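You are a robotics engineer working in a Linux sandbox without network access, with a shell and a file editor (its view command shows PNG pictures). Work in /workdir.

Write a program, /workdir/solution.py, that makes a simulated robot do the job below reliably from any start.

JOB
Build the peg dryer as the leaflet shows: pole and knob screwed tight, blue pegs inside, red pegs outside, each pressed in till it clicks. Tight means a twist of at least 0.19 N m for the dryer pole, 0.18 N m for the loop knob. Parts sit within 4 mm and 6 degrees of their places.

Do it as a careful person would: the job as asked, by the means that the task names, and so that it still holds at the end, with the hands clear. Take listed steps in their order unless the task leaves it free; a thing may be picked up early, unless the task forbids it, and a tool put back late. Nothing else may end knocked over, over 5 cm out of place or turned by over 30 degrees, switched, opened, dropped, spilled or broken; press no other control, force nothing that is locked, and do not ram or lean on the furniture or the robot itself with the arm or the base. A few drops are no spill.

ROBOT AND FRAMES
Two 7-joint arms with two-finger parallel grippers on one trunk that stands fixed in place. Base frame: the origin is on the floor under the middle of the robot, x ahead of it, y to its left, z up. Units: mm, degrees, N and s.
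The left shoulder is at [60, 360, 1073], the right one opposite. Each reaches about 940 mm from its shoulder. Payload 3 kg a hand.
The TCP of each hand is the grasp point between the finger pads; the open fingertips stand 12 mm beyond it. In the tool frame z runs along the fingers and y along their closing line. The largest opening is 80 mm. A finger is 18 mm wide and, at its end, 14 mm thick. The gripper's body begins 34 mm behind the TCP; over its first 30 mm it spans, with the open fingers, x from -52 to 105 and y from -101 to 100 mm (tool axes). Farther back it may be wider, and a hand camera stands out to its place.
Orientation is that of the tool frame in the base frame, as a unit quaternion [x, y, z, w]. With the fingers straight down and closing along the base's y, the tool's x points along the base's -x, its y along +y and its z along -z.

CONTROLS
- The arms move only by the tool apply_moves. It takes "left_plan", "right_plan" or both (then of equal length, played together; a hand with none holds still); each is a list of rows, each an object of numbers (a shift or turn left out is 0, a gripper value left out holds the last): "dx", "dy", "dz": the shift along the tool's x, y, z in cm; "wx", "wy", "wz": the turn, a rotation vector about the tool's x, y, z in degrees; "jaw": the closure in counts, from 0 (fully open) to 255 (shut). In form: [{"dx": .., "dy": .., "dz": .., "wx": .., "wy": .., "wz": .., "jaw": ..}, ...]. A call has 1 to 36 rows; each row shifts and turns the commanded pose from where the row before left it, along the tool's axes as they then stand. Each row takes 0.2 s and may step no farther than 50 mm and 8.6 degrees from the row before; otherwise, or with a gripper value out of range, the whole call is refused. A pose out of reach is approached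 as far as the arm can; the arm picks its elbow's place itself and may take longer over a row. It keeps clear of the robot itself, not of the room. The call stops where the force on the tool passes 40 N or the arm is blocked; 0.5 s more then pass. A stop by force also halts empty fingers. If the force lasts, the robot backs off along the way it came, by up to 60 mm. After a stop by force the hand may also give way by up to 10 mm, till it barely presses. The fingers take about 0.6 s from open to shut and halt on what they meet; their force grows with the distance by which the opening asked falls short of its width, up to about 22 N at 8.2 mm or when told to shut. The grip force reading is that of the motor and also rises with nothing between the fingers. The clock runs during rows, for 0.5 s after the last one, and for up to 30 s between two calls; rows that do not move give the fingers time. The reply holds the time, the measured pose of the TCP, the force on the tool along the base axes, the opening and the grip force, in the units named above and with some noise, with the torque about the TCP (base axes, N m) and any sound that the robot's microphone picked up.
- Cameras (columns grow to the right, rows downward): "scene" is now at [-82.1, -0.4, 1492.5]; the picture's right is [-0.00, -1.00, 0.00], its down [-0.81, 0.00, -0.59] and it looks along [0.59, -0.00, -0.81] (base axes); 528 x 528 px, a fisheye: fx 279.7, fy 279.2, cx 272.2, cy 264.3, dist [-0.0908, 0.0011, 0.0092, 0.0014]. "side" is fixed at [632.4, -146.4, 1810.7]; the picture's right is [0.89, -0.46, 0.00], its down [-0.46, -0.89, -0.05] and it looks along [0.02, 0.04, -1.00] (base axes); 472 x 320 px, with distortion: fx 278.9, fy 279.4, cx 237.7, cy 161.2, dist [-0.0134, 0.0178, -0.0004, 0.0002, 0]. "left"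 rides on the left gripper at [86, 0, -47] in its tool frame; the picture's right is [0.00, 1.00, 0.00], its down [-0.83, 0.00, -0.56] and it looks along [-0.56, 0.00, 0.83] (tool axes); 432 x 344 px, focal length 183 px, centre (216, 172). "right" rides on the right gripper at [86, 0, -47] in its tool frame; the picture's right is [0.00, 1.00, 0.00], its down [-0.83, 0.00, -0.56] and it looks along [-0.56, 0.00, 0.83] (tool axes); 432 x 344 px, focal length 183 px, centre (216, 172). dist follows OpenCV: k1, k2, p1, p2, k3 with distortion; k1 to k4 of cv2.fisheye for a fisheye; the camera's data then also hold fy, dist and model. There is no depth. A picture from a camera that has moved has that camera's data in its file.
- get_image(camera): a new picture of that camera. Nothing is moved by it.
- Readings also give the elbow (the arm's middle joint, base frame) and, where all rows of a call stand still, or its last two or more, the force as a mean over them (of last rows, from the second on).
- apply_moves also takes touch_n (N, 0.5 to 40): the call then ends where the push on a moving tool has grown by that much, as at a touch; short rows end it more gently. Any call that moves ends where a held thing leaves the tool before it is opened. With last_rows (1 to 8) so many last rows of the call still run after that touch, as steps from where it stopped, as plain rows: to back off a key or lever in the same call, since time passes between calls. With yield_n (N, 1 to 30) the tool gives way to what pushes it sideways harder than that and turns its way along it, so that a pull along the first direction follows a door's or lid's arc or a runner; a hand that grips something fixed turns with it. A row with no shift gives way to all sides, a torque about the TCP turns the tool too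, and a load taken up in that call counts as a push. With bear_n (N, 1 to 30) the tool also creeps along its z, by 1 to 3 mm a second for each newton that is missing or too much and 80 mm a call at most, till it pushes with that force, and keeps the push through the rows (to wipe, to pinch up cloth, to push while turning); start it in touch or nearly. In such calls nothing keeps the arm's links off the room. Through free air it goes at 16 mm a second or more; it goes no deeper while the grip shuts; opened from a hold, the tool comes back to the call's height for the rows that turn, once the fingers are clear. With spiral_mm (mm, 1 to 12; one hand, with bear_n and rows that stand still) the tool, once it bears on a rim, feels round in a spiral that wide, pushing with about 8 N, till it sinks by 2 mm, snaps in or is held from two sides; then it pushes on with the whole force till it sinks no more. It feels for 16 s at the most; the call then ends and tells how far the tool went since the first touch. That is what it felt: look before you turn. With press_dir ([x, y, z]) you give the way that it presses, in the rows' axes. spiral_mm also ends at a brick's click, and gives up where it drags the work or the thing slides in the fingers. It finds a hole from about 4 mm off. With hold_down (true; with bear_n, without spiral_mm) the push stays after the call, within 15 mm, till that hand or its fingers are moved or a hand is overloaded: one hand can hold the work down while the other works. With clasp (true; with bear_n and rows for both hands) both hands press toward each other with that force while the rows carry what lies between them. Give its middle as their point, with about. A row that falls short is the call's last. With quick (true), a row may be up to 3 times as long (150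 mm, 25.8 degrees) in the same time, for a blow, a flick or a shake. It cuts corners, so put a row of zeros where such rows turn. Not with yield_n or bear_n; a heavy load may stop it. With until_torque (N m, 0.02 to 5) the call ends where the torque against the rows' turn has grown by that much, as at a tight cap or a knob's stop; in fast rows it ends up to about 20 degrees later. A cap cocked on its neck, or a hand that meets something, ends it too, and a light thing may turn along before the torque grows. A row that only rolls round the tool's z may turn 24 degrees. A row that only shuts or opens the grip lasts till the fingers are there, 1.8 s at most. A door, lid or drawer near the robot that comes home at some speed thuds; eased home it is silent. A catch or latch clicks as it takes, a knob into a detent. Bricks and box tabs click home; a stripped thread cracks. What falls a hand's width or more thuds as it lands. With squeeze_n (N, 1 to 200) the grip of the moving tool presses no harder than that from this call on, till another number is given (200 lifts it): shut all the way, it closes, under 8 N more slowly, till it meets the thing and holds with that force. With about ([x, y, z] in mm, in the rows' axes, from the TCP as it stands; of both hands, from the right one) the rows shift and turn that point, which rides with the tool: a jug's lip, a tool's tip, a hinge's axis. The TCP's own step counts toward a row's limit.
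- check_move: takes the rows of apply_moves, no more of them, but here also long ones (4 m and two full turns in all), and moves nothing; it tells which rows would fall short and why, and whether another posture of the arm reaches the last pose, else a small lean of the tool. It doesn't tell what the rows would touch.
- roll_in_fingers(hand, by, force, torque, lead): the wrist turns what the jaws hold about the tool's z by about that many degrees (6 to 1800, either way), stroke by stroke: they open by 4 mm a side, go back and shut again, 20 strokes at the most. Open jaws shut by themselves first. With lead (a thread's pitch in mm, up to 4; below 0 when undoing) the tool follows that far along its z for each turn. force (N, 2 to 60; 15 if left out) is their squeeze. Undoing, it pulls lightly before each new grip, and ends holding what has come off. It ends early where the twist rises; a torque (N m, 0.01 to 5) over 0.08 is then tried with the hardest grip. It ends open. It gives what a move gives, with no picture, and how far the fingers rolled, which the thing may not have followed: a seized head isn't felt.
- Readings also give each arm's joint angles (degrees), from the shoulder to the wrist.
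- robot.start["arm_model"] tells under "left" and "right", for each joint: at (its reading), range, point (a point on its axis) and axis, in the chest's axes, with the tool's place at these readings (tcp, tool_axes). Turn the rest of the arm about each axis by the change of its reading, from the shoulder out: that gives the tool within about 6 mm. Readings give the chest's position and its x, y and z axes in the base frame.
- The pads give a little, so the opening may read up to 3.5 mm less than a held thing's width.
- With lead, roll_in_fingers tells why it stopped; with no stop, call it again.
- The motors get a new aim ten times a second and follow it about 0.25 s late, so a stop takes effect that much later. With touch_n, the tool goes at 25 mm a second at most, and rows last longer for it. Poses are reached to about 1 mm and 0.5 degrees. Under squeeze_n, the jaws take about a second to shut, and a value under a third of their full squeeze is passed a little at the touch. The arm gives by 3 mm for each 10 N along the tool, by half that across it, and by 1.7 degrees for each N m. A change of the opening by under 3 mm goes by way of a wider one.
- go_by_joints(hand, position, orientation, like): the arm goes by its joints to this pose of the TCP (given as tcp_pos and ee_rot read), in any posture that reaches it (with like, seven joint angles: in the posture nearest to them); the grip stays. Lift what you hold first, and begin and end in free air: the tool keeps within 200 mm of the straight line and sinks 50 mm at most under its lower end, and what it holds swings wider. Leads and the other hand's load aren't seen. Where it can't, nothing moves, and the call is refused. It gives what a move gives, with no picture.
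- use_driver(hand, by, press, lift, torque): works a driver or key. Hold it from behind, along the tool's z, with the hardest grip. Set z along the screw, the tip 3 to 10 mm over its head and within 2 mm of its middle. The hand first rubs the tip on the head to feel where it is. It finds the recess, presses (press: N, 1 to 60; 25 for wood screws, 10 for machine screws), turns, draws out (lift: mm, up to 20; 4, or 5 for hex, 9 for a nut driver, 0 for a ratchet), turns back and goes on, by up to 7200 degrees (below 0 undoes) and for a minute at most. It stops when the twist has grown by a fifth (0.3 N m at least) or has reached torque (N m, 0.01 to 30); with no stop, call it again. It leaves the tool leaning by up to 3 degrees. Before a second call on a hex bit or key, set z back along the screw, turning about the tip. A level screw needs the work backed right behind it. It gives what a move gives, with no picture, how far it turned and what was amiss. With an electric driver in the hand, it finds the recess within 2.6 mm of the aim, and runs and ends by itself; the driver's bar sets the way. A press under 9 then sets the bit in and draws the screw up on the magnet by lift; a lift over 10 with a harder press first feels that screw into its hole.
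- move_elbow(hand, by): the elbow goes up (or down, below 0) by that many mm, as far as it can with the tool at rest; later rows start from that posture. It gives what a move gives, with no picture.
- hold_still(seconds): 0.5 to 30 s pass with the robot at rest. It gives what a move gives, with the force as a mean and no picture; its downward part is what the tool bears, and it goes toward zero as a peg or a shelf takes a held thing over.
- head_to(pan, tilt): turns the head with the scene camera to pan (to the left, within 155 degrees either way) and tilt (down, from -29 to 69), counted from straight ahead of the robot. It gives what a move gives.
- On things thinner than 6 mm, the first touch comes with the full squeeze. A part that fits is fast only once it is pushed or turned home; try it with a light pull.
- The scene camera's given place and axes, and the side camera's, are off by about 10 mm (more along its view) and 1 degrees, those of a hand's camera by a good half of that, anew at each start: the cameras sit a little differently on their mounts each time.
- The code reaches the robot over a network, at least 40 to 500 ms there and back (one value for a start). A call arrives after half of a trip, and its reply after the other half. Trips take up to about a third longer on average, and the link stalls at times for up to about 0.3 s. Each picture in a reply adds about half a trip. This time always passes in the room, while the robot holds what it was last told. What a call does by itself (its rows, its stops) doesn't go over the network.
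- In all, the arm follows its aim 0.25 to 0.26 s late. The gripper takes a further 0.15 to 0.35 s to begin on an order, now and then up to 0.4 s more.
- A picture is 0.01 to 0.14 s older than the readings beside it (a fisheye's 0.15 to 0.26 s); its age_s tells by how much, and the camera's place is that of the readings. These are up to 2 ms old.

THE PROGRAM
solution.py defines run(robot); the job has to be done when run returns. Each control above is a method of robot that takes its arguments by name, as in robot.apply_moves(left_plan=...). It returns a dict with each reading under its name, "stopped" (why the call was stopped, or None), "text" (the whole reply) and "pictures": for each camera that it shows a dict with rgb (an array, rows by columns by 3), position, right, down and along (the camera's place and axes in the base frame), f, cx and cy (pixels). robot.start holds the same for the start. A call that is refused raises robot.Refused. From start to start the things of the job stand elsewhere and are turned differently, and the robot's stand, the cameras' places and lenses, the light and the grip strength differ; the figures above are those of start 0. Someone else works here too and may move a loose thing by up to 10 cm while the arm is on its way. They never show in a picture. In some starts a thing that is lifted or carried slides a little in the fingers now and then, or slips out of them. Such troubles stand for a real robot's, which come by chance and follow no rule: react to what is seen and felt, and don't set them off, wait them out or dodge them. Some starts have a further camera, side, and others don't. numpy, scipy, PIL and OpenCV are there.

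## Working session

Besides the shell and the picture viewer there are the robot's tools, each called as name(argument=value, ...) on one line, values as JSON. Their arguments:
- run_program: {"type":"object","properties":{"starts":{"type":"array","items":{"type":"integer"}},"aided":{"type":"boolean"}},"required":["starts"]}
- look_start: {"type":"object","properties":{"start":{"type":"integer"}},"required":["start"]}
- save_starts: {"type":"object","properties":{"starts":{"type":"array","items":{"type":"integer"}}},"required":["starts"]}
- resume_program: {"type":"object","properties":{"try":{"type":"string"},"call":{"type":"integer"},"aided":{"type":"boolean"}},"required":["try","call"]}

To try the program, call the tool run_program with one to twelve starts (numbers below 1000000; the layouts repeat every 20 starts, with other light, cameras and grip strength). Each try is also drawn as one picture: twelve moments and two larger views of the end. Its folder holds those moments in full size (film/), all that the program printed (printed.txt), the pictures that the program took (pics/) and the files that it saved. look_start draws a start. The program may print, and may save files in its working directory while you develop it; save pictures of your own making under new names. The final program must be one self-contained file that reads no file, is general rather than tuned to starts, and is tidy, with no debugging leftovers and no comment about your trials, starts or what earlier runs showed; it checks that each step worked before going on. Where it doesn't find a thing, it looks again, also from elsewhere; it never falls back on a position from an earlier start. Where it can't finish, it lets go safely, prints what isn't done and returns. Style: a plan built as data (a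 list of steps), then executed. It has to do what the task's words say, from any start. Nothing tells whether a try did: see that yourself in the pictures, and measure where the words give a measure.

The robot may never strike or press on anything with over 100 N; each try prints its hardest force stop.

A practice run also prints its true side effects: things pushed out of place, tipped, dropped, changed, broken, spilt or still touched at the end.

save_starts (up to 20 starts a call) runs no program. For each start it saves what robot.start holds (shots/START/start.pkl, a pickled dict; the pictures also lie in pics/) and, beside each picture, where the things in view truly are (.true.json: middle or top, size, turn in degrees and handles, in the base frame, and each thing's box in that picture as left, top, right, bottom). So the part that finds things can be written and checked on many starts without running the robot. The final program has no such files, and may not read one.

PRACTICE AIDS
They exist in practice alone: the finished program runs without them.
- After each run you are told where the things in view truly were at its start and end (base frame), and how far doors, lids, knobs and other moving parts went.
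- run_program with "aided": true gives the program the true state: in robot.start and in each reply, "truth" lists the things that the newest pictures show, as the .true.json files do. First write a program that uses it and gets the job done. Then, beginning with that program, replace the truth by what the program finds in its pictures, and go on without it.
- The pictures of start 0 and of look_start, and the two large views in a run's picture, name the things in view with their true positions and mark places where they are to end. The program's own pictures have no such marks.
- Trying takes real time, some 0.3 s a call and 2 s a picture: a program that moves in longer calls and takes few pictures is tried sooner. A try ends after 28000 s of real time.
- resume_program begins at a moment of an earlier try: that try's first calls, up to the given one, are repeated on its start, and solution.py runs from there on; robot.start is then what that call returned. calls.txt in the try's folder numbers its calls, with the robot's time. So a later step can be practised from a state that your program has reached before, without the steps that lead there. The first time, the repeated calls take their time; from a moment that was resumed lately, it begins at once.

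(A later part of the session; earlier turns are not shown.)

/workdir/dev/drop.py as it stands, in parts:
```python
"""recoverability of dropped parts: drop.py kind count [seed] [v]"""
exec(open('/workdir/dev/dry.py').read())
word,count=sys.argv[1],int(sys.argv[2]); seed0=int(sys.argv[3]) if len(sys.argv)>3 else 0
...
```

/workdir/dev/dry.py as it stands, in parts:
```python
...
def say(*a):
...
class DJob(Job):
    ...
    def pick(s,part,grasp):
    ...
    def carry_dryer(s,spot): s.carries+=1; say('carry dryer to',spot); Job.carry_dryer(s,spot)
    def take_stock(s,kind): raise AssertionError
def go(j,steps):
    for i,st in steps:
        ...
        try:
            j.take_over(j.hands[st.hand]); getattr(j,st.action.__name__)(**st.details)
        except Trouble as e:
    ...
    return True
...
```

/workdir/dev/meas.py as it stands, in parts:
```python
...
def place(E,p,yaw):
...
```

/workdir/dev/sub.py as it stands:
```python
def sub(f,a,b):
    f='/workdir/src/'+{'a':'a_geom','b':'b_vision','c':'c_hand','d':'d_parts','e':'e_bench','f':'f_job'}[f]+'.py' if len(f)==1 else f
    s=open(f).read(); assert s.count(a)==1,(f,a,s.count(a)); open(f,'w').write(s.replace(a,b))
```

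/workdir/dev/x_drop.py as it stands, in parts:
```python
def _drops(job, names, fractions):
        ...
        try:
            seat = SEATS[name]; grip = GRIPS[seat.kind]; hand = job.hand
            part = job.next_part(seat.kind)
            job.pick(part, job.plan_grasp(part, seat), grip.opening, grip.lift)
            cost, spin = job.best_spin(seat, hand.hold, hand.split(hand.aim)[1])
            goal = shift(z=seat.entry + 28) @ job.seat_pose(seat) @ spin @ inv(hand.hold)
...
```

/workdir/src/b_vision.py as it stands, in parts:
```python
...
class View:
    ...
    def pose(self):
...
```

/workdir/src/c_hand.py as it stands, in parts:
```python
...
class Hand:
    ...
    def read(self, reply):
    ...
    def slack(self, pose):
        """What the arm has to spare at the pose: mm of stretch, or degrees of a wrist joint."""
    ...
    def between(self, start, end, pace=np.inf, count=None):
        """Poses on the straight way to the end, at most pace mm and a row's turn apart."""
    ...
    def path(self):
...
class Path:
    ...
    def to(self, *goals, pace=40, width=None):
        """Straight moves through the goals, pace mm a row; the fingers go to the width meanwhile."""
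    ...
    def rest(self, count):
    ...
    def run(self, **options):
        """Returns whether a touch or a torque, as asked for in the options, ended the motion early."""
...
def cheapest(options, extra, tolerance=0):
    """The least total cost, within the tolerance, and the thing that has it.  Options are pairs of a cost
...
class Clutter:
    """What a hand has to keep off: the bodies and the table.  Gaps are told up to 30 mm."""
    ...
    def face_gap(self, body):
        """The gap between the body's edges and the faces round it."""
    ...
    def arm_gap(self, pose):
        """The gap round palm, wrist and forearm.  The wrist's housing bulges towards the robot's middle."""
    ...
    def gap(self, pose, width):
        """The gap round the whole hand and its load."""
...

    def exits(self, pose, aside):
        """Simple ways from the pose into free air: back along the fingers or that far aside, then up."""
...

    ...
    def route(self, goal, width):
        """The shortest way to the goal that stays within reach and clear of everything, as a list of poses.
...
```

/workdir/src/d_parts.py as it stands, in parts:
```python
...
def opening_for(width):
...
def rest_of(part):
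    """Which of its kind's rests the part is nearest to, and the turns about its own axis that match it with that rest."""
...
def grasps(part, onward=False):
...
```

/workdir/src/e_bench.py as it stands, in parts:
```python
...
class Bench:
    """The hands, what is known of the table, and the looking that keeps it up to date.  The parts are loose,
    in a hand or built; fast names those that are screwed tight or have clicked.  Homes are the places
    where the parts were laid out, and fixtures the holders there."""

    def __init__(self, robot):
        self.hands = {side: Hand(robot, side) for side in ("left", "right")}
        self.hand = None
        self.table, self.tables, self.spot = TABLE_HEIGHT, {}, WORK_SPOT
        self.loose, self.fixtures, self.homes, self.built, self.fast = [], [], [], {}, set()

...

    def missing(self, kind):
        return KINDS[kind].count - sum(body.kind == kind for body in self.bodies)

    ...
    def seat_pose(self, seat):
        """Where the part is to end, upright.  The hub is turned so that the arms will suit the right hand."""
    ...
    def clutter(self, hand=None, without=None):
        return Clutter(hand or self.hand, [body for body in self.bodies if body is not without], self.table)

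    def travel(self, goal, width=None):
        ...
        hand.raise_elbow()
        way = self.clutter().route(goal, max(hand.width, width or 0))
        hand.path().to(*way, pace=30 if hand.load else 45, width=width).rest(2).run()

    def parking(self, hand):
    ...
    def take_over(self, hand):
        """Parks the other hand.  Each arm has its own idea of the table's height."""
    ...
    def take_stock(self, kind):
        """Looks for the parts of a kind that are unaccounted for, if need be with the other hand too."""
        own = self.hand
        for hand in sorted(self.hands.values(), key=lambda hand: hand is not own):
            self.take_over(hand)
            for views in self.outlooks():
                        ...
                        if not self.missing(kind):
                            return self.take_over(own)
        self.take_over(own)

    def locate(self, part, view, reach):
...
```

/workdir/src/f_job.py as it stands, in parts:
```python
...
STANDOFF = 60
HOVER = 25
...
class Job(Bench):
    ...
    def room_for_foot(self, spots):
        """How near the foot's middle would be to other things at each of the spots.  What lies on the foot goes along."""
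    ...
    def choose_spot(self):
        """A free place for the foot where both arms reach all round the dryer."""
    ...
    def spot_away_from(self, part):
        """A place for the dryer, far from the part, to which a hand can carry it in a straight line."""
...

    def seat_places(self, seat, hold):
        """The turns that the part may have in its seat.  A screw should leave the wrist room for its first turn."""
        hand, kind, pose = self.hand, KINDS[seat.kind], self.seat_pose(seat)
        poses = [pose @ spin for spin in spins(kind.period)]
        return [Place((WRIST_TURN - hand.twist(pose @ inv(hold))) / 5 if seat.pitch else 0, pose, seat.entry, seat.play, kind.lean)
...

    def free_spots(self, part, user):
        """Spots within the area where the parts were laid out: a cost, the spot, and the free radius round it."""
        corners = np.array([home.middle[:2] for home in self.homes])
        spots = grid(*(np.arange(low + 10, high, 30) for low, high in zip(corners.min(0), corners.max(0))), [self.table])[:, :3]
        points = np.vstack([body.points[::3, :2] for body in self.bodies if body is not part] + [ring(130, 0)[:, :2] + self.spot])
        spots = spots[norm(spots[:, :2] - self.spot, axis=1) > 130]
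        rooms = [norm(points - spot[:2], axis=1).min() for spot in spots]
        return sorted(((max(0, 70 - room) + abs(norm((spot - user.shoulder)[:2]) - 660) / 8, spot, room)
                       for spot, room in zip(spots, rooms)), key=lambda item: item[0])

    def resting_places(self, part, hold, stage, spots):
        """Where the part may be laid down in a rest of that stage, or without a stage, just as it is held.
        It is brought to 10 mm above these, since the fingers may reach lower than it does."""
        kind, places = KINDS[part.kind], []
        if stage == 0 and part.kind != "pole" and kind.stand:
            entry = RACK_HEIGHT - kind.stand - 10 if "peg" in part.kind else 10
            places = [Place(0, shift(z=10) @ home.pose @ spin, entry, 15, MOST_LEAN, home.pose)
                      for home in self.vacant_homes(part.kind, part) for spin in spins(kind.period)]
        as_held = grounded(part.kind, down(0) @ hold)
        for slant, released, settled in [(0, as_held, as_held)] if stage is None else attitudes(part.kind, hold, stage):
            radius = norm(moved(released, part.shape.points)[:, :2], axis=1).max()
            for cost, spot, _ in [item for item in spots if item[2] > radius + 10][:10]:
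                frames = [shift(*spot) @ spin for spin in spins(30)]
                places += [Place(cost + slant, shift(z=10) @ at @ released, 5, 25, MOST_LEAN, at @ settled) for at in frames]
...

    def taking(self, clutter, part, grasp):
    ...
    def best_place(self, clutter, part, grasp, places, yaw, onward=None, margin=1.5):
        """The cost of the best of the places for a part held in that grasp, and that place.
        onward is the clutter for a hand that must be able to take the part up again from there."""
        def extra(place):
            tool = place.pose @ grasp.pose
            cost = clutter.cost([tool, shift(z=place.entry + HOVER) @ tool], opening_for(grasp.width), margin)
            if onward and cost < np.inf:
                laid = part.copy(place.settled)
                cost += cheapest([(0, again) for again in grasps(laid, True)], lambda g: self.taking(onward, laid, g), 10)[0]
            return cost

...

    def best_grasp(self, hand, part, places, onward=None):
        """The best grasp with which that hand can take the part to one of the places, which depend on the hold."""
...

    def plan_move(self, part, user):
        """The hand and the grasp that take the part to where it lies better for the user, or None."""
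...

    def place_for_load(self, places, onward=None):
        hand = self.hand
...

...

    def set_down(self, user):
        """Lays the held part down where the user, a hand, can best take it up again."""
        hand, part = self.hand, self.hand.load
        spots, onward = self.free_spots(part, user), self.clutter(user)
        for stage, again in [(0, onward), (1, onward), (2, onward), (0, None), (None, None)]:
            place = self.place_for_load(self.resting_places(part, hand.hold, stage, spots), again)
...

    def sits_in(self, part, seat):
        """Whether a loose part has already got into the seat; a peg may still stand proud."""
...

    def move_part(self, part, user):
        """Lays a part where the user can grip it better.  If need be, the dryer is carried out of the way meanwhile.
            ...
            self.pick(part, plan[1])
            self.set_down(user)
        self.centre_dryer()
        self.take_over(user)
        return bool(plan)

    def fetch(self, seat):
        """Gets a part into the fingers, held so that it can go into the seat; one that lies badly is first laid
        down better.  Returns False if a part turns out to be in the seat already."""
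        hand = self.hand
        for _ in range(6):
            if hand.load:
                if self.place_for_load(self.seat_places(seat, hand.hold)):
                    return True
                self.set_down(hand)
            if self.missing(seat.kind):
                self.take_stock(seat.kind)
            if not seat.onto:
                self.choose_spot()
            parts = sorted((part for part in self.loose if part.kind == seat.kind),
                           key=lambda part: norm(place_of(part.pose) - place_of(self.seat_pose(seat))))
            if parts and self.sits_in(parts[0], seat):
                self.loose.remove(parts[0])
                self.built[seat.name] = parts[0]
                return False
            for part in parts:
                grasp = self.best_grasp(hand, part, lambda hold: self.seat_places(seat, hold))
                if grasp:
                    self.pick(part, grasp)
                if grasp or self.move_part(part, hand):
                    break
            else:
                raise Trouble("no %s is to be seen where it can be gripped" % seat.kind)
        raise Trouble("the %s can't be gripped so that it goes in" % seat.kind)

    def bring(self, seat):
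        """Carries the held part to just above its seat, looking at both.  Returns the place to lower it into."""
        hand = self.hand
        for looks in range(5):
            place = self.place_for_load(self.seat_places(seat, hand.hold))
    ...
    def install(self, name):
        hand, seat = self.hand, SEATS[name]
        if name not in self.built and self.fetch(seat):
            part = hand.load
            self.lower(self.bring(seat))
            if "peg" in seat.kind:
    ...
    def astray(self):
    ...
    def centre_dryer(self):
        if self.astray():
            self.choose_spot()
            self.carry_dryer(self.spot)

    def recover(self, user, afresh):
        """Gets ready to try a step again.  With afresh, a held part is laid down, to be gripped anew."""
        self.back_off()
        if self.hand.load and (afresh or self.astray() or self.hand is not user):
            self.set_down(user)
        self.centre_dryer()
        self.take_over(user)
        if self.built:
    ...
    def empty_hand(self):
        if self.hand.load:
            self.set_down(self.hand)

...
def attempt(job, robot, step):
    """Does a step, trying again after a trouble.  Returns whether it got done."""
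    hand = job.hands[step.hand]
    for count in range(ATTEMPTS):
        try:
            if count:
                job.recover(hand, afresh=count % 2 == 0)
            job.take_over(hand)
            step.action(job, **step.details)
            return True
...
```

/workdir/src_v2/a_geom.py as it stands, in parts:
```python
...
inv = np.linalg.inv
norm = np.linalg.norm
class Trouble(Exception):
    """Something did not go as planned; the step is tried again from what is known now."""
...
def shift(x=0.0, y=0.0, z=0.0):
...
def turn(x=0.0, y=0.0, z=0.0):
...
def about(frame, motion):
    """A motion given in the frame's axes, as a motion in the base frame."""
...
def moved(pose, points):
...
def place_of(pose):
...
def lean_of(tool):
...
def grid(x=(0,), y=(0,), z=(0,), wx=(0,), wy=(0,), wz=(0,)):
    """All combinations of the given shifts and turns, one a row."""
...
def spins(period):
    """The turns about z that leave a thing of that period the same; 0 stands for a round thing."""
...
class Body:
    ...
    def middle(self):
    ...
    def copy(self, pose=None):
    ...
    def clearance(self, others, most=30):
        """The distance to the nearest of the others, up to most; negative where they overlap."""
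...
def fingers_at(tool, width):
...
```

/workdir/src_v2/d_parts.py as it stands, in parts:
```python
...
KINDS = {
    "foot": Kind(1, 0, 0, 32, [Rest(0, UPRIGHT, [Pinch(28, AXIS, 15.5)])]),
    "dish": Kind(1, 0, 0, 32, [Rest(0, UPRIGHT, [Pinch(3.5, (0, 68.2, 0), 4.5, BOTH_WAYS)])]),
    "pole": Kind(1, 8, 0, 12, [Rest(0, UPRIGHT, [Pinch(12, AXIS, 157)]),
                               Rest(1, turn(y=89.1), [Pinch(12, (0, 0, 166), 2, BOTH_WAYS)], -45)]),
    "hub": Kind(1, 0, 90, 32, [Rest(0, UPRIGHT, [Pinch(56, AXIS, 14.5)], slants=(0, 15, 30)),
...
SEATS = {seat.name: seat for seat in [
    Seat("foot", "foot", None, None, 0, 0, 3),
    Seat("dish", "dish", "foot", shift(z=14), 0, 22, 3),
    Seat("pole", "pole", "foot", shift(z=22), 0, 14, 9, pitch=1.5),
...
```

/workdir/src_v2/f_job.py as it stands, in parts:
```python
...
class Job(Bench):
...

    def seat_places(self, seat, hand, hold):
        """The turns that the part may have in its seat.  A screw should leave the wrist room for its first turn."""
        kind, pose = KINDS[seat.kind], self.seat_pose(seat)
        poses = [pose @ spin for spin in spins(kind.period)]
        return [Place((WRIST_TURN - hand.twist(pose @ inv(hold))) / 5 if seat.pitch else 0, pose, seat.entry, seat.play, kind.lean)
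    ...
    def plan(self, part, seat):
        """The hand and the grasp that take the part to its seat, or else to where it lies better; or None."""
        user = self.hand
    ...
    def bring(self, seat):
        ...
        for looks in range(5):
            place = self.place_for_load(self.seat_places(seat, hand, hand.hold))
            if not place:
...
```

```bash
cd /workdir; python - <<'E'
exec(open('dev/sub.py').read())
s=open('src/c_hand.py').read()
a=s.index('    def exits(self')
s=s[:a]+'''

class Route:
    """The search for a hand's way to a goal that stays within reach and clear of everything.
    Where an end is close to something, the gap has to widen with the distance from that end."""

    def __init__(self, clutter, goal, width):
        self.clutter, self.hand, self.width, self.legs = clutter, clutter.hand, width, {}
        self.ends = self.hand.aim, goal
        self.gaps = [(place_of(pose), clutter.gap(pose, width)) for pose in self.ends]
        self.least_slack = min(0, self.hand.slack(self.hand.aim)) - 2

    def is_free(self, pose, margin):
        needed = min([margin] + [min(gap, gap / 2) - 1 + norm(place_of(pose) - end) / 6 for end, gap in self.gaps])
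        return self.hand.slack(pose) > self.least_slack and self.clutter.gap(pose, self.width) > needed

    def is_clear(self, start, end, margin):
        key = start.tobytes(), end.tobytes(), margin
        if key not in self.legs:
            poses = self.hand.between(start, end, margin)
            self.legs[key] = all(self.is_free(pose, margin) for first in (3, 1, 2, 0) for pose in poses[first::4])
        return self.legs[key]

    def exits(self, pose):
        backs = [[pose], [pose, pose @ shift(z=-80)]] if lean_of(pose) > 20 else [[pose]]
        return [way + [shift(z=rise) @ way[-1]] * (rise > 0) for way in backs for rise in (10, *range(0, 300, 30))
                if way[-1][2, 3] + rise < max(self.clutter.table + 380, pose[2, 3] + 1)]

    def plain(self, margin):
        """The shortest free way that goes back along the fingers, up, across with a swerve towards the
        shoulder, and in again; or None."""
        home, ways = (self.hand.shoulder - place_of(self.ends[1])) * [1, 1, 0], []
        for out, into in itertools.product(*map(self.exits, self.ends)):
            halfway = self.hand.between(out[-1], into[-1], count=2)[0]
            ways += [out + [shift(*(pull * home / norm(home))) @ halfway] * (pull > 0) + into[::-1] for pull in (0, 90, 180)]
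        for way in sorted(ways, key=lambda way: sum(norm(place_of(b) - place_of(a)) for a, b in zip(way, way[1:]))):
            legs = list(zip(way, way[1:]))
            if all(self.is_clear(*leg, margin) for leg in legs[:1] + legs[:0:-1]):
                return way[1:]
        return None

    def grow(self, tree, target, margin):
        """Goes towards the target from the tree's nearest tip, as far as that is free.  A tree is a list of
        ways from its root.  Returns the new way, and whether it ends at the target."""
        way = min(tree, key=lambda way: norm((way[-1] - target)[:3] * [130, 130, 130, 1]))
        poses = self.hand.between(way[-1], target, margin)
        free = list(itertools.takewhile(lambda pose: self.is_free(pose, margin), poses))
        arrived = len(free) == len(poses)
        if arrived or len(free) > 1:
            way = way + [target if arrived else free[len(free) * 2 // 3]]
            tree.append(way)
        return way, arrived

    def winding(self, margin):
        """A free way of any shape, from trees that grow at both ends until they meet; or None."""
        trees, random = [[[end]] for end in self.ends], np.random.default_rng(0)
        for count in range(1200):
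            x, y, z, lean_x, lean_y, yaw = random.normal([-20, 0, 50, 0, 0, 0], [80, 80, 80, 20, 20, 40]) * random.random() * 1.5
            tips = trees[count % 2]
            tip = tips[random.integers(len(tips))][-1]
            out, _ = self.grow(tips, shift(x, y, z) @ about(shift(*place_of(tip)), turn(lean_x, lean_y, yaw)) @ tip, margin)
            into, met = self.grow(trees[1 - count % 2], out[-1], margin) if out[-1] is tips[-1][-1] else (None, False)
            if met:
                return self.shortened((out + into[-2::-1])[::1 - 2 * (count % 2)], margin)
        return None

    def shortened(self, way, margin):
        if len(way) == 1:
            return []
        last = next(index for index in range(len(way) - 1, 0, -1) if index == 1 or self.is_clear(way[0], way[index], 2 * margin))
        return [way[last]] + self.shortened(way[last:], margin)
'''
open('src/c_hand.py','w').write(s)
sub('e','''        way = self.clutter().route(goal, max(hand.width, width or 0))
        hand.path().to(*way, pace=30 if hand.load else 45, width=width).rest(2).run()
''','''        route = Route(self.clutter(), goal, max(hand.width, width or 0))
        for finder, margin, pace in ((route.plain, 15, 30 if hand.load else 45), (route.plain, 6, 20), (route.winding, 7, 12)):
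            way = finder(margin)
            if way:
                hand.path().to(*way, pace=pace, width=width).rest(2).run()
                return
        raise Trouble("there is no clear way")
''')
s=open('src/f_job.py').read()
s=s.replace('''            cost = clutter.cost([tool, shift(z=place.entry + HOVER) @ tool], opening_for(grasp.width), margin)
            if onward and cost < np.inf:
                laid = part.copy(place.settled)
''','''            laid = place.settled is not None and part.copy(place.settled)
            if laid and place.cost and laid.clearance(clutter.bodies) < 8:
                return np.inf
            tools = [tool, shift(z=place.entry + HOVER) @ tool, tool @ shift(z=-STANDOFF)]
            cost = clutter.cost(tools, opening_for(grasp.width), margin)
            if onward and cost < np.inf:
''')
s=s.replace('''            radius = norm(moved(released, part.shape.points)[:, :2], axis=1).max()
            for cost, spot, _ in [item for item in spots if item[2] > radius + 10][:10]:
''','''            for cost, spot in spots:
''')
a=s.index('    def free_spots'); b=s.index('    def resting_places')
s=s[:a]+'''    def free_spots(self, part, user):
        """Some roomy spots, with their costs, within the area where the parts were laid out and off the dryer's spot."""
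        corners = np.array([home.middle[:2] for home in self.homes])
        spots = grid(*(np.arange(low + 10, high + 30, 35) for low, high in zip(corners.min(0), corners.max(0))), [self.table])
        points = np.vstack([body.points[::3, :2] for body in self.bodies if body is not part])
        options = []
        for spot in spots[:, :3]:
            room = min(norm(points - spot[:2], axis=1).min(), norm(spot[:2] - self.spot) - 110)
            if room > 25:
                options.append((1 + max(0, 70 - room) / 2 + abs(norm((spot - user.shoulder)[:2]) - 660) / 8, spot))
        return sorted(options, key=lambda option: option[0])[:14]

    def clutter_at_home(self, hand, without=None):
        """The clutter as it will be with the dryer on its spot."""
        way = shift(*(self.spot - self.built["foot"].middle[:2])) if self.astray() else np.eye(4)
        dryer = [body.copy(way @ body.pose) for body in self.built.values()]
        return Clutter(hand, [body for body in self.loose + self.fixtures if body is not without] + dryer, self.table)

'''+s[b:]
a=s.index('    def plan_move'); b=s.index('    def place_for_load')
s=s[:a]+'''    def plan(self, parts, seat):
        """A hand, a part and a grasp that take the part to the seat, or else to where it lies better,
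        and whether it is the former; or None."""
        user = self.hand
        hands = sorted(self.hands.values(), key=lambda hand: hand is not user)
        for hand, part in itertools.product(hands, parts):
            grasp = self.best_grasp(hand, part, lambda hold: self.seat_places(seat, hand, hold))
            if grasp:
                return hand, part, grasp, True
        for part in parts:
            spots, onward = self.free_spots(part, user), self.clutter_at_home(user, part)
            for stage, hand in itertools.product(range(KINDS[part.kind].rests[rest_of(part)[0]].stage + 1), hands):
                grasp = self.best_grasp(hand, part, lambda hold: self.resting_places(part, hold, stage, spots), onward)
                if grasp:
                    return hand, part, grasp, False
        return None

'''+s[b:]
s=s.replace("self.free_spots(part, user), self.clutter(user)\n","self.free_spots(part, user), self.clutter_at_home(user)\n")
s=s.replace('''    def seat_places(self, seat, hold):''','''    def seat_places(self, seat, hand, hold):''').replace('''        hand, kind, pose = self.hand, KINDS[seat.kind], self.seat_pose(seat)
''','''        kind, pose = KINDS[seat.kind], self.seat_pose(seat)
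''').replace("self.seat_places(seat, hand.hold)","self.seat_places(seat, hand, hand.hold)")
a=s.index('    def move_part'); b=s.index('    def bring(self')
s=s[:a]+'''    def fetch(self, seat):
        """Gets a part into the fingers of a hand, held so that it can go into the seat.  One that lies badly is first
        laid down better, and the dryer is carried aside if it is in the way.
        Returns False if a part turns out to be in the seat already."""
        user = self.hand
        for _ in range(8):
            if self.hand.load:
                if self.place_for_load(self.seat_places(seat, self.hand, self.hand.hold)):
                    return True
                self.set_down(user)
                self.centre_dryer()
            self.take_over(user)
            if self.missing(seat.kind):
                self.take_stock(seat.kind)
            if not seat.onto:
                self.choose_spot()
            parts = sorted((part for part in self.loose if part.kind == seat.kind),
                           key=lambda part: norm(place_of(part.pose) - place_of(self.seat_pose(seat))))
            if parts and self.sits_in(parts[0], seat):
                self.loose.remove(parts[0])
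                self.built[seat.name] = parts[0]
                return False
            plan = self.plan(parts, seat)
            if plan:
                self.take_over(plan[0])
                self.pick(plan[1], plan[2])
            elif parts and self.built and not self.astray():
                self.carry_dryer(self.spot_away_from(parts[0]))
            else:
                raise Trouble("no %s is to be seen where it can be gripped" % seat.kind)
        raise Trouble("the %s can't be gripped so that it goes in" % seat.kind)

'''+s[b:]
s=s.replace("return hand, part, grasp, True","return hand, part, grasp").replace("return hand, part, grasp, False","return hand, part, grasp")
s=s.replace('''or else to where it lies better,
        and whether it is the former; or None."""''','''or else to where it lies better; or None."""''')
s=s.replace('''        hand, seat = self.hand, SEATS[name]
        if name not in self.built and self.fetch(seat):
            part = hand.load
''','''        seat = SEATS[name]
        if name not in self.built and self.fetch(seat):
            hand, part = self.hand, self.hand.load
''')
s=s.replace('''        if self.astray():
            self.choose_spot()
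            self.carry_dryer(self.spot)
''','''        if self.astray():
            if self.room_for_foot([self.spot])[0] < 79:
                self.choose_spot()
            self.carry_dryer(self.spot)
''')
s=s.replace('''            job.take_over(hand)
            step.action''','''            job.centre_dryer()
            job.take_over(hand)
            step.action''')
s=s.replace('''            self.set_down(user)
        self.centre_dryer()
        self.take_over(user)
        if self.built:''','''            self.set_down(user)
        self.take_over(user)
        if self.built:''')
open('src/f_job.py','w').write(s)
sub('/workdir/dev/dry.py',"j.take_over(j.hands[st.hand]); getattr","j.centre_dryer(); j.take_over(j.hands[st.hand]); getattr")
sub('/workdir/dev/dry.py',"def go(j,steps):","_wind=Route.winding\ndef _w(s,m):\n    t=time.time(); r=_wind(s,m); say('winding',r and len(r),'%.1fs'%(time.time()-t)); return r\nRoute.winding=_w\ndef go(j,steps):")
E
for a in "arm 1 2" "arm 1 3" "arm 1 4" "knob 1 1" "knob 1 5" "knob 1 17" "disc 1 7" "peg 1 19" "peg 1 2" "hub 1 21"; do echo "== $a"; python dev/drop.py $a v 2>&1 | grep -v "^[0-9]" | cut -c1-170; done
```

```text
== arm 1 2
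      pick left arm [728. 158. 760.] tilt 90 lean 45 twist 129 slack 27 cost 0+24 lift 30
      set down left arm [703. 350. 820.] tilt 90 -> 90 lean 45
      close-ups 4
      pick left arm [703. 350. 810.] tilt 90 lean 45 twist 7 slack 6 cost 0+7 lift 10
      set down left arm [768. 260. 776.] tilt 0 -> 0 lean 45
      close-ups 4
      pick left arm [768. 260. 766.] tilt 0 lean 0 twist -40 slack 47 cost 0+0 lift 10
      seat: lean 0 twist -36 slack 62 cost 1
OK   seed 2 step 13 rest 4 at [728. 158.] lev 0 r 200 yaw -98 moves 2 carries 0 cpu 5
arm 1 of 1
== arm 1 3
      pick left arm [785. 125. 760.] tilt 90 lean 30 twist -143 slack 8 cost 12+8 lift 10
      set down left arm [612. 153. 770.] tilt 90 -> 90 lean 30
      close-ups 4
      pick left arm [612. 153. 760.] tilt 90 lean 45 twist -68 slack 21 cost 0+22 lift 10
      winding 3 0.7s
      set down left arm [717. 328. 820.] tilt 90 -> 90 lean 45
      close-ups 4
      pick left arm [717. 328. 810.] tilt 90 lean 45 twist -83 slack 44 cost 0+1 lift 10
      set down left arm [768. 239. 776.] tilt 0 -> 0 lean 45
      close-ups 4
      pick left arm [768. 239. 766.] tilt 0 lean 0 twist -40 slack 47 cost 0+0 lift 10
      seat: lean 0 twist -36 slack 62 cost 1
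OK   seed 3 step 13 rest 4 at [785. 125.] lev 0 r 199 yaw 156 moves 3 carries 0 cpu 16
arm 1 of 1
== arm 1 4
      pick left arm [748.  74. 763.] tilt 180 lean 15 twist 47 slack 15 cost 74+20 lift 10
      set down left arm [636. 129. 773.] tilt 180 -> 180 lean 15
      close-ups 4
      pick left arm [636. 129. 763.] tilt 180 lean 45 twist 86 slack 34 cost 0+14 lift 10
      set down left arm [706. 339. 820.] tilt 90 -> 90 lean 45
      close-ups 4
      pick left arm [706. 339. 810.] tilt 90 lean 45 twist -84 slack 53 cost 0+0 lift 10
      set down left arm [766. 248. 776.] tilt 0 -> 0 lean 45
      close-ups 4
      pick left arm [766. 248. 766.] tilt 0 lean 0 twist -38 slack 47 cost 0+0 lift 10
      seat: lean 0 twist 138 slack 18 cost 2
OK   seed 4 step 12 rest 5 at [748.  74.] lev 0 r 136 yaw 136 moves 3 carries 0 cpu 6
arm 1 of 1
== knob 1 1
      pick left knob [638.  97. 764.] tilt 90 lean 30 twist -115 slack 7 cost 62+28 lift 10
      winding 4 1.3s
      set down left knob [633. 159. 784.] tilt 30 -> 0 lean 30
      close-ups 4
      pick left knob [636. 164. 770.] tilt 0 lean 0 twist -26 slack 44 cost 0+0 lift 10
      seat: lean 0 twist 138 slack 18 cost 1
      first turn 265
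OK   seed 1 step 15 rest 3 at [638.  97.] lev 0 r 129 yaw -162 moves 1 carries 0 cpu 8
knob 1 of 1
== knob 1 5
      carry dryer to [700. 130.]
      pick left knob [ 631. -142.  764.] tilt 90 lean 30 twist -151 slack 5 cost 12+8 lift 10
      winding 4 0.3s
      set down left knob [633. 350. 774.] tilt 90 -> 90 lean 30
      close-ups 4
      carry dryer to [660. -30.]
      pick left knob [633. 350. 764.] tilt 90 lean 45 twist 46 slack 58 cost 0+11 lift 10
      set down left knob [634. 174. 782.] tilt 15 -> 0 lean 30
      close-ups 4
      pick left knob [633. 175. 770.] tilt 0 lean 0 twist -12 slack 44 cost 0+0 lift 10
      seat: lean 0 twist 138 slack 18 cost 1
      first turn 265
OK   seed 5 step 15 rest 1 at [ 631. -142.] lev 0 r 116 yaw -55 moves 2 carries 2 cpu 13
knob 1 of 1
== knob 1 17
      carry dryer to [ 800. -190.]
      pick left knob [761.  23. 770.] tilt 0 lean 0 twist 74 slack 16 cost 0+2 lift 10
      set down left knob [668. 140. 780.] tilt 0 -> 0 lean 0
      close-ups 4
      carry dryer to [660. -30.]
      pick left knob [668. 140. 770.] tilt 0 lean 0 twist 50 slack 45 cost 0+17 lift 10
      seat: lean 0 twist 138 slack 18 cost 1
      first turn 265
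OK   seed 17 step 15 rest 0 at [761.  23.] lev 0 r 114 yaw 0 moves 1 carries 2 cpu 5
knob 1 of 1
== disc 1 7
      pick left disc [667.  75. 753.] tilt 0 lean 30 twist 123 slack 33 cost 36+9 lift 20
      winding 4 1.1s
      seat: lean 30 twist 130 slack 26 cost 0
OK   seed 7 step 14 rest 0 at [667.  75.] lev 0 r 105 yaw 0 moves 0 carries 0 cpu 2
disc 1 of 1
== peg 1 19
      pick right red peg [ 630. -232.  790.] tilt 0 lean 0 twist 49 slack 50 cost 0+0 lift 70
      seat: lean 0 twist 41 slack 37 cost 0
      pick right red peg [ 676. -321.  790.] tilt 0 lean 0 twist 58 slack 51 cost 0+0 lift 70
      seat: lean 0 twist 25 slack 65 cost 0
      pick right red peg [ 677. -366.  789.] tilt 0 lean 15 twist 67 slack 57 cost 12+0 lift 70
      seat: lean 15 twist 18 slack 36 cost 0
      carry dryer to [660. 130.]
      pick right red peg [753. -71. 782.] tilt 0 lean 0 twist -53 slack 48 cost 0+0 lift 10
      seat: lean 0 twist -62 slack 64 cost 0
OK   seed 19 step 23 rest 0 at [753. -71.] lev 0 r 102 yaw 0 moves 0 carries 1 cpu 4
peg 1 of 1
== peg 1 2
      pick right red peg [ 669. -353.  789.] tilt 0 lean 15 twist 79 slack 60 cost 12+0 lift 70
      seat: lean 15 twist 18 slack 36 cost 0
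      carry dryer to [660. 130.]
   TROUBLE 26 press in the red peg on arm 4 no red peg is to be seen where it can be gripped ['go', 'install', 'fetch']
FAIL seed 2 step 25 rest 1 at [ 702. -153.] lev 0 r 130 yaw -123 moves 0 carries 1 cpu 4
peg 0 of 1
== hub 1 21
      carry dryer to [660.  90.]
      pick left hub [767. -37. 760.] tilt 0 lean 15 twist 64 slack 28 cost 12+17 lift 10
      seat: lean 15 twist 51 slack 45 cost 18
OK   seed 21 step 9 rest 0 at [767. -37.] lev 0 r 107 yaw 0 moves 0 carries 1 cpu 1
hub 1 of 1
```

```bash
cd /workdir; (timeout 550 python dev/drop.py arm 50 > /tmp/d1.txt 2>&1 &) ; cat > /tmp/dbg.py <<'E'
import sys
exec(open('/workdir/dev/drop.py').read())
part=c; hand=j.hands['right']; cl=j.clutter(hand,part)
print([ (np.round(f.middle),f.kind) for f in j.fixtures])
for g in sorted(grasps(part),key=lambda g:g.cost):
    t=part.pose@g.approach; k=j.taking(cl,part,g)
    if abs(lean_of(t))<16: print('%.0f w%.0f yaw %.0f lean %.0f'%(g.cost,g.width,hand.yaw(t),lean_of(t)),'slack %.0f'%hand.slack(t),'arm gap %.1f'%cl.arm_gap(t),'face %.1f'%cl.face_gap(fingers_at(t,g.opening)),k)
E
python /tmp/dbg.py peg 1 2 | tail -42
```

```text
   TROUBLE 26 press in the red peg on arm 4 no red peg is to be seen where it can be gripped ['go', 'install', 'fetch']
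FAIL seed 2 step 25 rest 1 at [ 702. -153.] lev 0 r 130 yaw -123 moves 0 carries 1 cpu 6
peg 0 of 1
[(array([ 646., -285.,  780.]), 'rack'), (array([794., 262., 758.]), 'rails'), (array([ 831., -395.,  761.]), 'stand')]
24 w20 yaw 237 lean 15 slack -23 arm gap -14.9 face 1.4 inf
24 w20 yaw 57 lean 15 slack 58 arm gap -3.7 face 1.4 inf
36 w20 yaw 237 lean 0 slack -19 arm gap -12.0 face 1.5 inf
36 w20 yaw 57 lean 0 slack 45 arm gap -12.0 face 1.5 inf
48 w20 yaw 237 lean 15 slack -17 arm gap -1.9 face 1.4 inf
48 w20 yaw 57 lean 15 slack 31 arm gap -14.9 face 1.4 inf
54 w12 yaw 237 lean 15 slack -21 arm gap -12.9 face 1.4 inf
54 w12 yaw 57 lean 15 slack 59 arm gap 0.2 face 1.4 inf
66 w12 yaw 237 lean 0 slack -18 arm gap -7.2 face 1.5 inf
66 w12 yaw 57 lean 0 slack 45 arm gap -12.9 face 1.5 inf
78 w12 yaw 237 lean 15 slack -15 arm gap 6.6 face 1.4 inf
78 w12 yaw 57 lean 15 slack 31 arm gap -7.1 face 1.4 inf
84 w66 yaw -33 lean 15 slack 57 arm gap -14.4 face -16.2 inf
84 w66 yaw 147 lean 15 slack 34 arm gap -14.5 face -14.7 inf
96 w66 yaw -33 lean 0 slack 45 arm gap -15.0 face -16.4 inf
96 w66 yaw 147 lean 0 slack 45 arm gap -15.0 face -16.4 inf
104 w12 yaw 212 lean 15 slack 6 arm gap -6.1 face 1.4 inf
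104 w12 yaw -98 lean 15 slack -1 arm gap -12.2 face 1.4 inf
104 w12 yaw 32 lean 15 slack 62 arm gap 3.8 face 1.4 22.3315181344147
104 w12 yaw 82 lean 15 slack 54 arm gap 0.4 face 1.4 inf
108 w66 yaw -33 lean 15 slack 34 arm gap -14.5 face -14.7 inf
108 w66 yaw 147 lean 15 slack 57 arm gap -14.4 face -16.2 inf
116 w12 yaw 212 lean 0 slack 7 arm gap 1.6 face 1.5 inf
116 w12 yaw -98 lean 0 slack -5 arm gap -7.8 face 1.5 inf
116 w12 yaw 32 lean 0 slack 45 arm gap -12.9 face 1.5 inf
116 w12 yaw 82 lean 0 slack 45 arm gap -13.6 face 1.5 inf
128 w12 yaw 212 lean 15 slack 8 arm gap 8.7 face 1.4 18.53107191024142
128 w12 yaw -98 lean 15 slack -9 arm gap 6.5 face 1.4 inf
128 w12 yaw 32 lean 15 slack 27 arm gap -12.9 face 1.4 inf
128 w12 yaw 82 lean 15 slack 38 arm gap -13.6 face 1.4 inf
```

```bash
cd /workdir; cat > /tmp/dbg.py <<'E'
import sys
exec(open('/workdir/dev/drop.py').read())
part=c; hand=j.hands['right']; cl=j.clutter(hand,part)
spots=j.free_spots(part,hand); print([(round(a),b[:2].round().tolist()) for a,b in spots])
on=j.clutter_at_home(hand,part)
for g in sorted(grasps(part),key=lambda g:g.cost):
    k=j.taking(cl,part,g)
    if k<np.inf:
        for st in (0,1):
            pl=j.resting_places(part,inv(g.pose),st,spots); print(g.cost,st,len(pl),j.best_place(cl,part,g,pl,0,None)[0],j.best_place(cl,part,g,pl,0,on)[0])
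laid=part.copy(pl[0].settled)
for sp in spins(30):
  l=laid.copy(about(shift(*laid.middle),sp)@laid.pose)
  for g in grasps(l,True):
    t=l.pose@g.approach; print(np.round(l.middle),'yaw %.0f'%hand.yaw(t),'slack %.0f %.0f'%(hand.slack(t),hand.slack(t@shift(z=-60))),'arm gap %.1f'%on.arm_gap(t),'face %.1f'%on.face_gap(fingers_at(t,g.opening)),j.taking(on,l,g))
E
python /tmp/dbg.py peg 1 2 | tail -32; cat /tmp/d1.txt
```

```text
   TROUBLE 26 press in the red peg on arm 4 no red peg is to be seen where it can be gripped ['go', 'install', 'fetch']
FAIL seed 2 step 25 rest 1 at [ 702. -153.] lev 0 r 130 yaw -123 moves 0 carries 1 cpu 6
peg 0 of 1
[(8, [773.0, -280.0]), (9, [773.0, -315.0]), (9, [773.0, -245.0]), (10, [773.0, -210.0]), (11, [773.0, -175.0]), (13, [808.0, -280.0]), (13, [808.0, -245.0]), (14, [808.0, -210.0]), (14, [738.0, -385.0]), (14, [738.0, -350.0]), (15, [738.0, -315.0]), (15, [808.0, -175.0]), (15, [738.0, -280.0]), (15, [738.0, -175.0])]
104.0 0 192 inf inf
104.0 1 168 9.385515215197776 inf
128.0 0 192 inf inf
128.0 1 168 14.212696952224427 inf
[ 773. -280.  757.] yaw -0 slack -122 -160 arm gap 7.8 face 1.1 inf
[ 773. -280.  757.] yaw 30 slack -109 -145 arm gap -20.9 face 1.1 inf
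[ 773. -280.  757.] yaw 60 slack -55 -81 arm gap -57.9 face 1.1 inf
[ 773. -280.  757.] yaw 90 slack 26 18 arm gap -57.7 face 1.1 inf
[ 773. -280.  757.] yaw 120 slack 36 42 arm gap -28.9 face 1.1 inf
[ 773. -280.  757.] yaw 150 slack 8 13 arm gap -21.4 face 1.1 inf
[ 773. -280.  757.] yaw 180 slack -14 -11 arm gap -15.7 face 1.1 inf
[ 773. -280.  757.] yaw 210 slack -10 -12 arm gap -16.0 face 1.1 inf
[ 773. -280.  757.] yaw -120 slack -2 1 arm gap -15.8 face 1.1 inf
[ 773. -280.  757.] yaw -90 slack 29 32 arm gap -15.0 face 1.1 inf
[ 773. -280.  757.] yaw -60 slack -22 -42 arm gap 5.3 face 1.1 inf
[ 773. -280.  757.] yaw -30 slack -90 -123 arm gap 7.8 face 1.1 inf
OK   seed 1 step 11 rest 1 at [593.  36.] lev 0 r 94 yaw -158 moves 1 carries 1 cpu 6
OK   seed 3 step 13 rest 4 at [785. 125.] lev 0 r 199 yaw 156 moves 3 carries 0 cpu 15
```

```bash
cd /workdir; python - <<'E'
exec(open('dev/sub.py').read())
s=open('src/f_job.py').read()
a=s.index('    def free_spots'); b=s.index('    def resting_places')
s=s[:a]+'''    def free_spots(self, part):
        """Roomy spots for either hand, with their costs: where the parts were laid out, or beside the board there."""
        corners = np.array([home.middle[:2] for home in self.homes])
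        (near, right), (far, left) = corners.min(0), corners.max(0)
        spots = grid(np.arange(near + 10, far, 35), [*np.arange(right, left + 25, 35), right - 135, left + 135], [self.table])[:, :3]
        points = np.vstack([body.points[::3, :2] for body in self.bodies if body is not part])
        rooms = np.array([min(norm(points - spot, axis=1).min(), norm(spot - self.spot) - 110) for spot in spots[:, :2]])
        costs = 1 + np.maximum(0, 70 - rooms) / 2 + 1000 * (rooms < 25)
        found = []
        for hand in self.hands.values():
            reach = np.abs(norm(spots[:, :2] - hand.shoulder[:2], axis=1) - 640) / 8
            found += sorted(zip(costs + reach, spots), key=lambda option: option[0])[:10]
        return found

    def clutters_at_home(self, without=None):
        """The clutter for each hand as it will be with the dryer on its spot."""
        way = shift(*(self.spot - self.built["foot"].middle[:2])) if self.astray() else np.eye(4)
        bodies = [body for body in self.loose + self.fixtures if body is not without]
        bodies += [body.copy(way @ body.pose) for body in self.built.values()]
        return [Clutter(hand, bodies, self.table) for hand in self.hands.values()]

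'''+s[b:]
s=s.replace('''        onward is the clutter for a hand that must be able to take the part up again from there."""''','''        With onward, a clutter for each hand, one of them must be able to take the part up again from there."""''')
s=s.replace('''                cost += cheapest([(0, again) for again in grasps(laid, True)], lambda g: self.taking(onward, laid, g), 10)[0]
''','''                options = [(30 * (other.hand is not self.user), (other, laid, again)) for other in onward for again in grasps(laid, True)]
                cost += cheapest(options, lambda option: self.taking(*option), 10)[0]
''')
s=s.replace("self.free_spots(part, user), self.clutter_at_home(user, part)","self.free_spots(part), self.clutters_at_home(part)")
s=s.replace("self.free_spots(part, user), self.clutter_at_home(user)","self.free_spots(part), self.clutters_at_home()")
s=s.replace('''        user = self.hand
        hands = sorted(self.hands.values(), key=lambda hand: hand is not user)
        for hand, part in itertools.product(hands, parts):''','''        for hand, part in itertools.product(self.both_hands(), parts):''').replace("rests[rest_of(part)[0]].stage + 1), hands):","rests[rest_of(part)[0]].stage + 1), self.both_hands()):")
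s=s.replace('''    def set_down(self, user):
        """Lays the held part down where the user, a hand, can best take it up again."""''','''    def set_down(self):
        """Lays the held part down where it can best be taken up again."""''')
s=s.replace("self.set_down(user)","self.set_down()").replace("self.set_down(self.hand)","self.set_down()")
s=s.replace('''        user = self.hand
        for _ in range(8):''','''        for _ in range(8):''').replace('''            self.take_over(user)
            if self.missing(seat.kind):''','''            if self.missing(seat.kind):''')
s=s.replace("def recover(self, user, afresh):","def recover(self, afresh):").replace('''(afresh or self.astray() or self.hand is not user):
            self.set_down()
        self.take_over(user)
''','''(afresh or self.astray() or self.hand is not self.user):
            self.set_down()
        self.take_over(self.user)
''')
s=s.replace('''    hand = job.hands[step.hand]
''','''    job.user = job.hands[step.hand]
''').replace("job.recover(hand, afresh=count % 2 == 0)","job.recover(afresh=count % 2 == 0)").replace("            job.take_over(hand)\n","            job.take_over(job.user)\n")
open('src/f_job.py','w').write(s)
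sub('e',"        self.hand = None\n","        self.hand = self.user = None\n")
sub('e','''        own = self.hand
        for hand in sorted(self.hands.values(), key=lambda hand: hand is not own):
''','''        for hand in self.both_hands():
''')
sub('e','''                            return self.take_over(own)
        self.take_over(own)
''','''                            return
''')
sub('e','''    def missing(self, kind):''','''    def both_hands(self):
        return sorted(self.hands.values(), key=lambda hand: hand is not self.user)

    def missing(self, kind):''')
sub('e','''        return Clutter(hand or self.hand, [body for body in self.bodies if body is not without], self.table)
''','''        table = min(self.table, without.points[:, 2].min()) if without else self.table
        return Clutter(hand or self.hand, [body for body in self.bodies if body is not without], table)
''')
sub('e','''    """The hands, what is known of the table, and the looking that keeps it up to date.  The parts are loose,
    in a hand or built; fast names those that are screwed tight or have clicked.  Homes are the places
    where the parts were laid out, and fixtures the holders there."""''','''    """The hands, what is known of the table, and the looking that keeps it up to date.  hand is the one at work
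    and user the one that the step is meant for.  The parts are loose, in a hand or built; fast names those that
    are screwed tight or have clicked.  Homes are the places where the parts were laid out, and fixtures the
    holders there."""''')
sub('/workdir/dev/dry.py',"j.centre_dryer(); j.take_over","j.user=j.hands[st.hand]; j.centre_dryer(); j.take_over")
E
python dev/drop.py peg 1 2 v | cut -c1-150; cat /tmp/d1.txt; python dev/dry.py 3 5
```

```text
      pick right red peg [ 669. -353.  789.] tilt 0 lean 15 twist 79 slack 60 cost 12+0 lift 70
      seat: lean 15 twist 18 slack 36 cost 0
25 press in the red peg on arm 3 cpu 1.6 clock 29
      carry dryer to [660. 130.]
      pick right red peg [ 702. -153.  757.] tilt 85 lean 15 twist -32 slack 62 cost 104+22 lift 10
      set down right red peg [ 668. -530.  767.] tilt 85 -> 85 lean 17
      close-ups 4
      carry dryer to [660. -30.]
      pick right red peg [ 668. -530.  757.] tilt 85 lean 45 twist -133 slack 23 cost 0+14 lift 10
      set down right red peg [ 623. -353.  799.] tilt 0 -> 0 lean 40
      close-ups 4
      pick right red peg [ 623. -353.  789.] tilt 0 lean 0 twist 90 slack 50 cost 0+0 lift 70
      seat: lean 0 twist 55 slack 66 cost 0
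26 press in the red peg on arm 4 cpu 4.6 clock 240
OK   seed 2 step 25 rest 1 at [ 702. -153.] lev 0 r 130 yaw -123 moves 2 carries 2 cpu 6
peg 1 of 1
OK   seed 1 step 11 rest 1 at [593.  36.] lev 0 r 94 yaw -158 moves 1 carries 1 cpu 6
OK   seed 3 step 13 rest 4 at [785. 125.] lev 0 r 199 yaw 156 moves 3 carries 0 cpu 15
OK   seed 5 step 12 rest 1 at [702.  57.] lev 0 r 97 yaw 138 moves 1 carries 1 cpu 6
OK   seed 7 step 13 rest 4 at [ 609. -104.] lev 0 r 90 yaw -46 moves 2 carries 2 cpu 12
OK   seed 8 step 12 rest 1 at [712.  54.] lev 0 r 99 yaw 172 moves 1 carries 1 cpu 6
OK   seed 9 step 11 rest 3 at [709. 143.] lev 0 r 180 yaw 157 moves 4 carries 0 cpu 31
OK   seed 11 step 10 rest 3 at [712.  44.] lev 0 r 90 yaw -26 moves 3 carries 2 cpu 8
layout 3 True set-downs 1 clock 921 cpu 15
layout 5 True set-downs 1 clock 921 cpu 13
```

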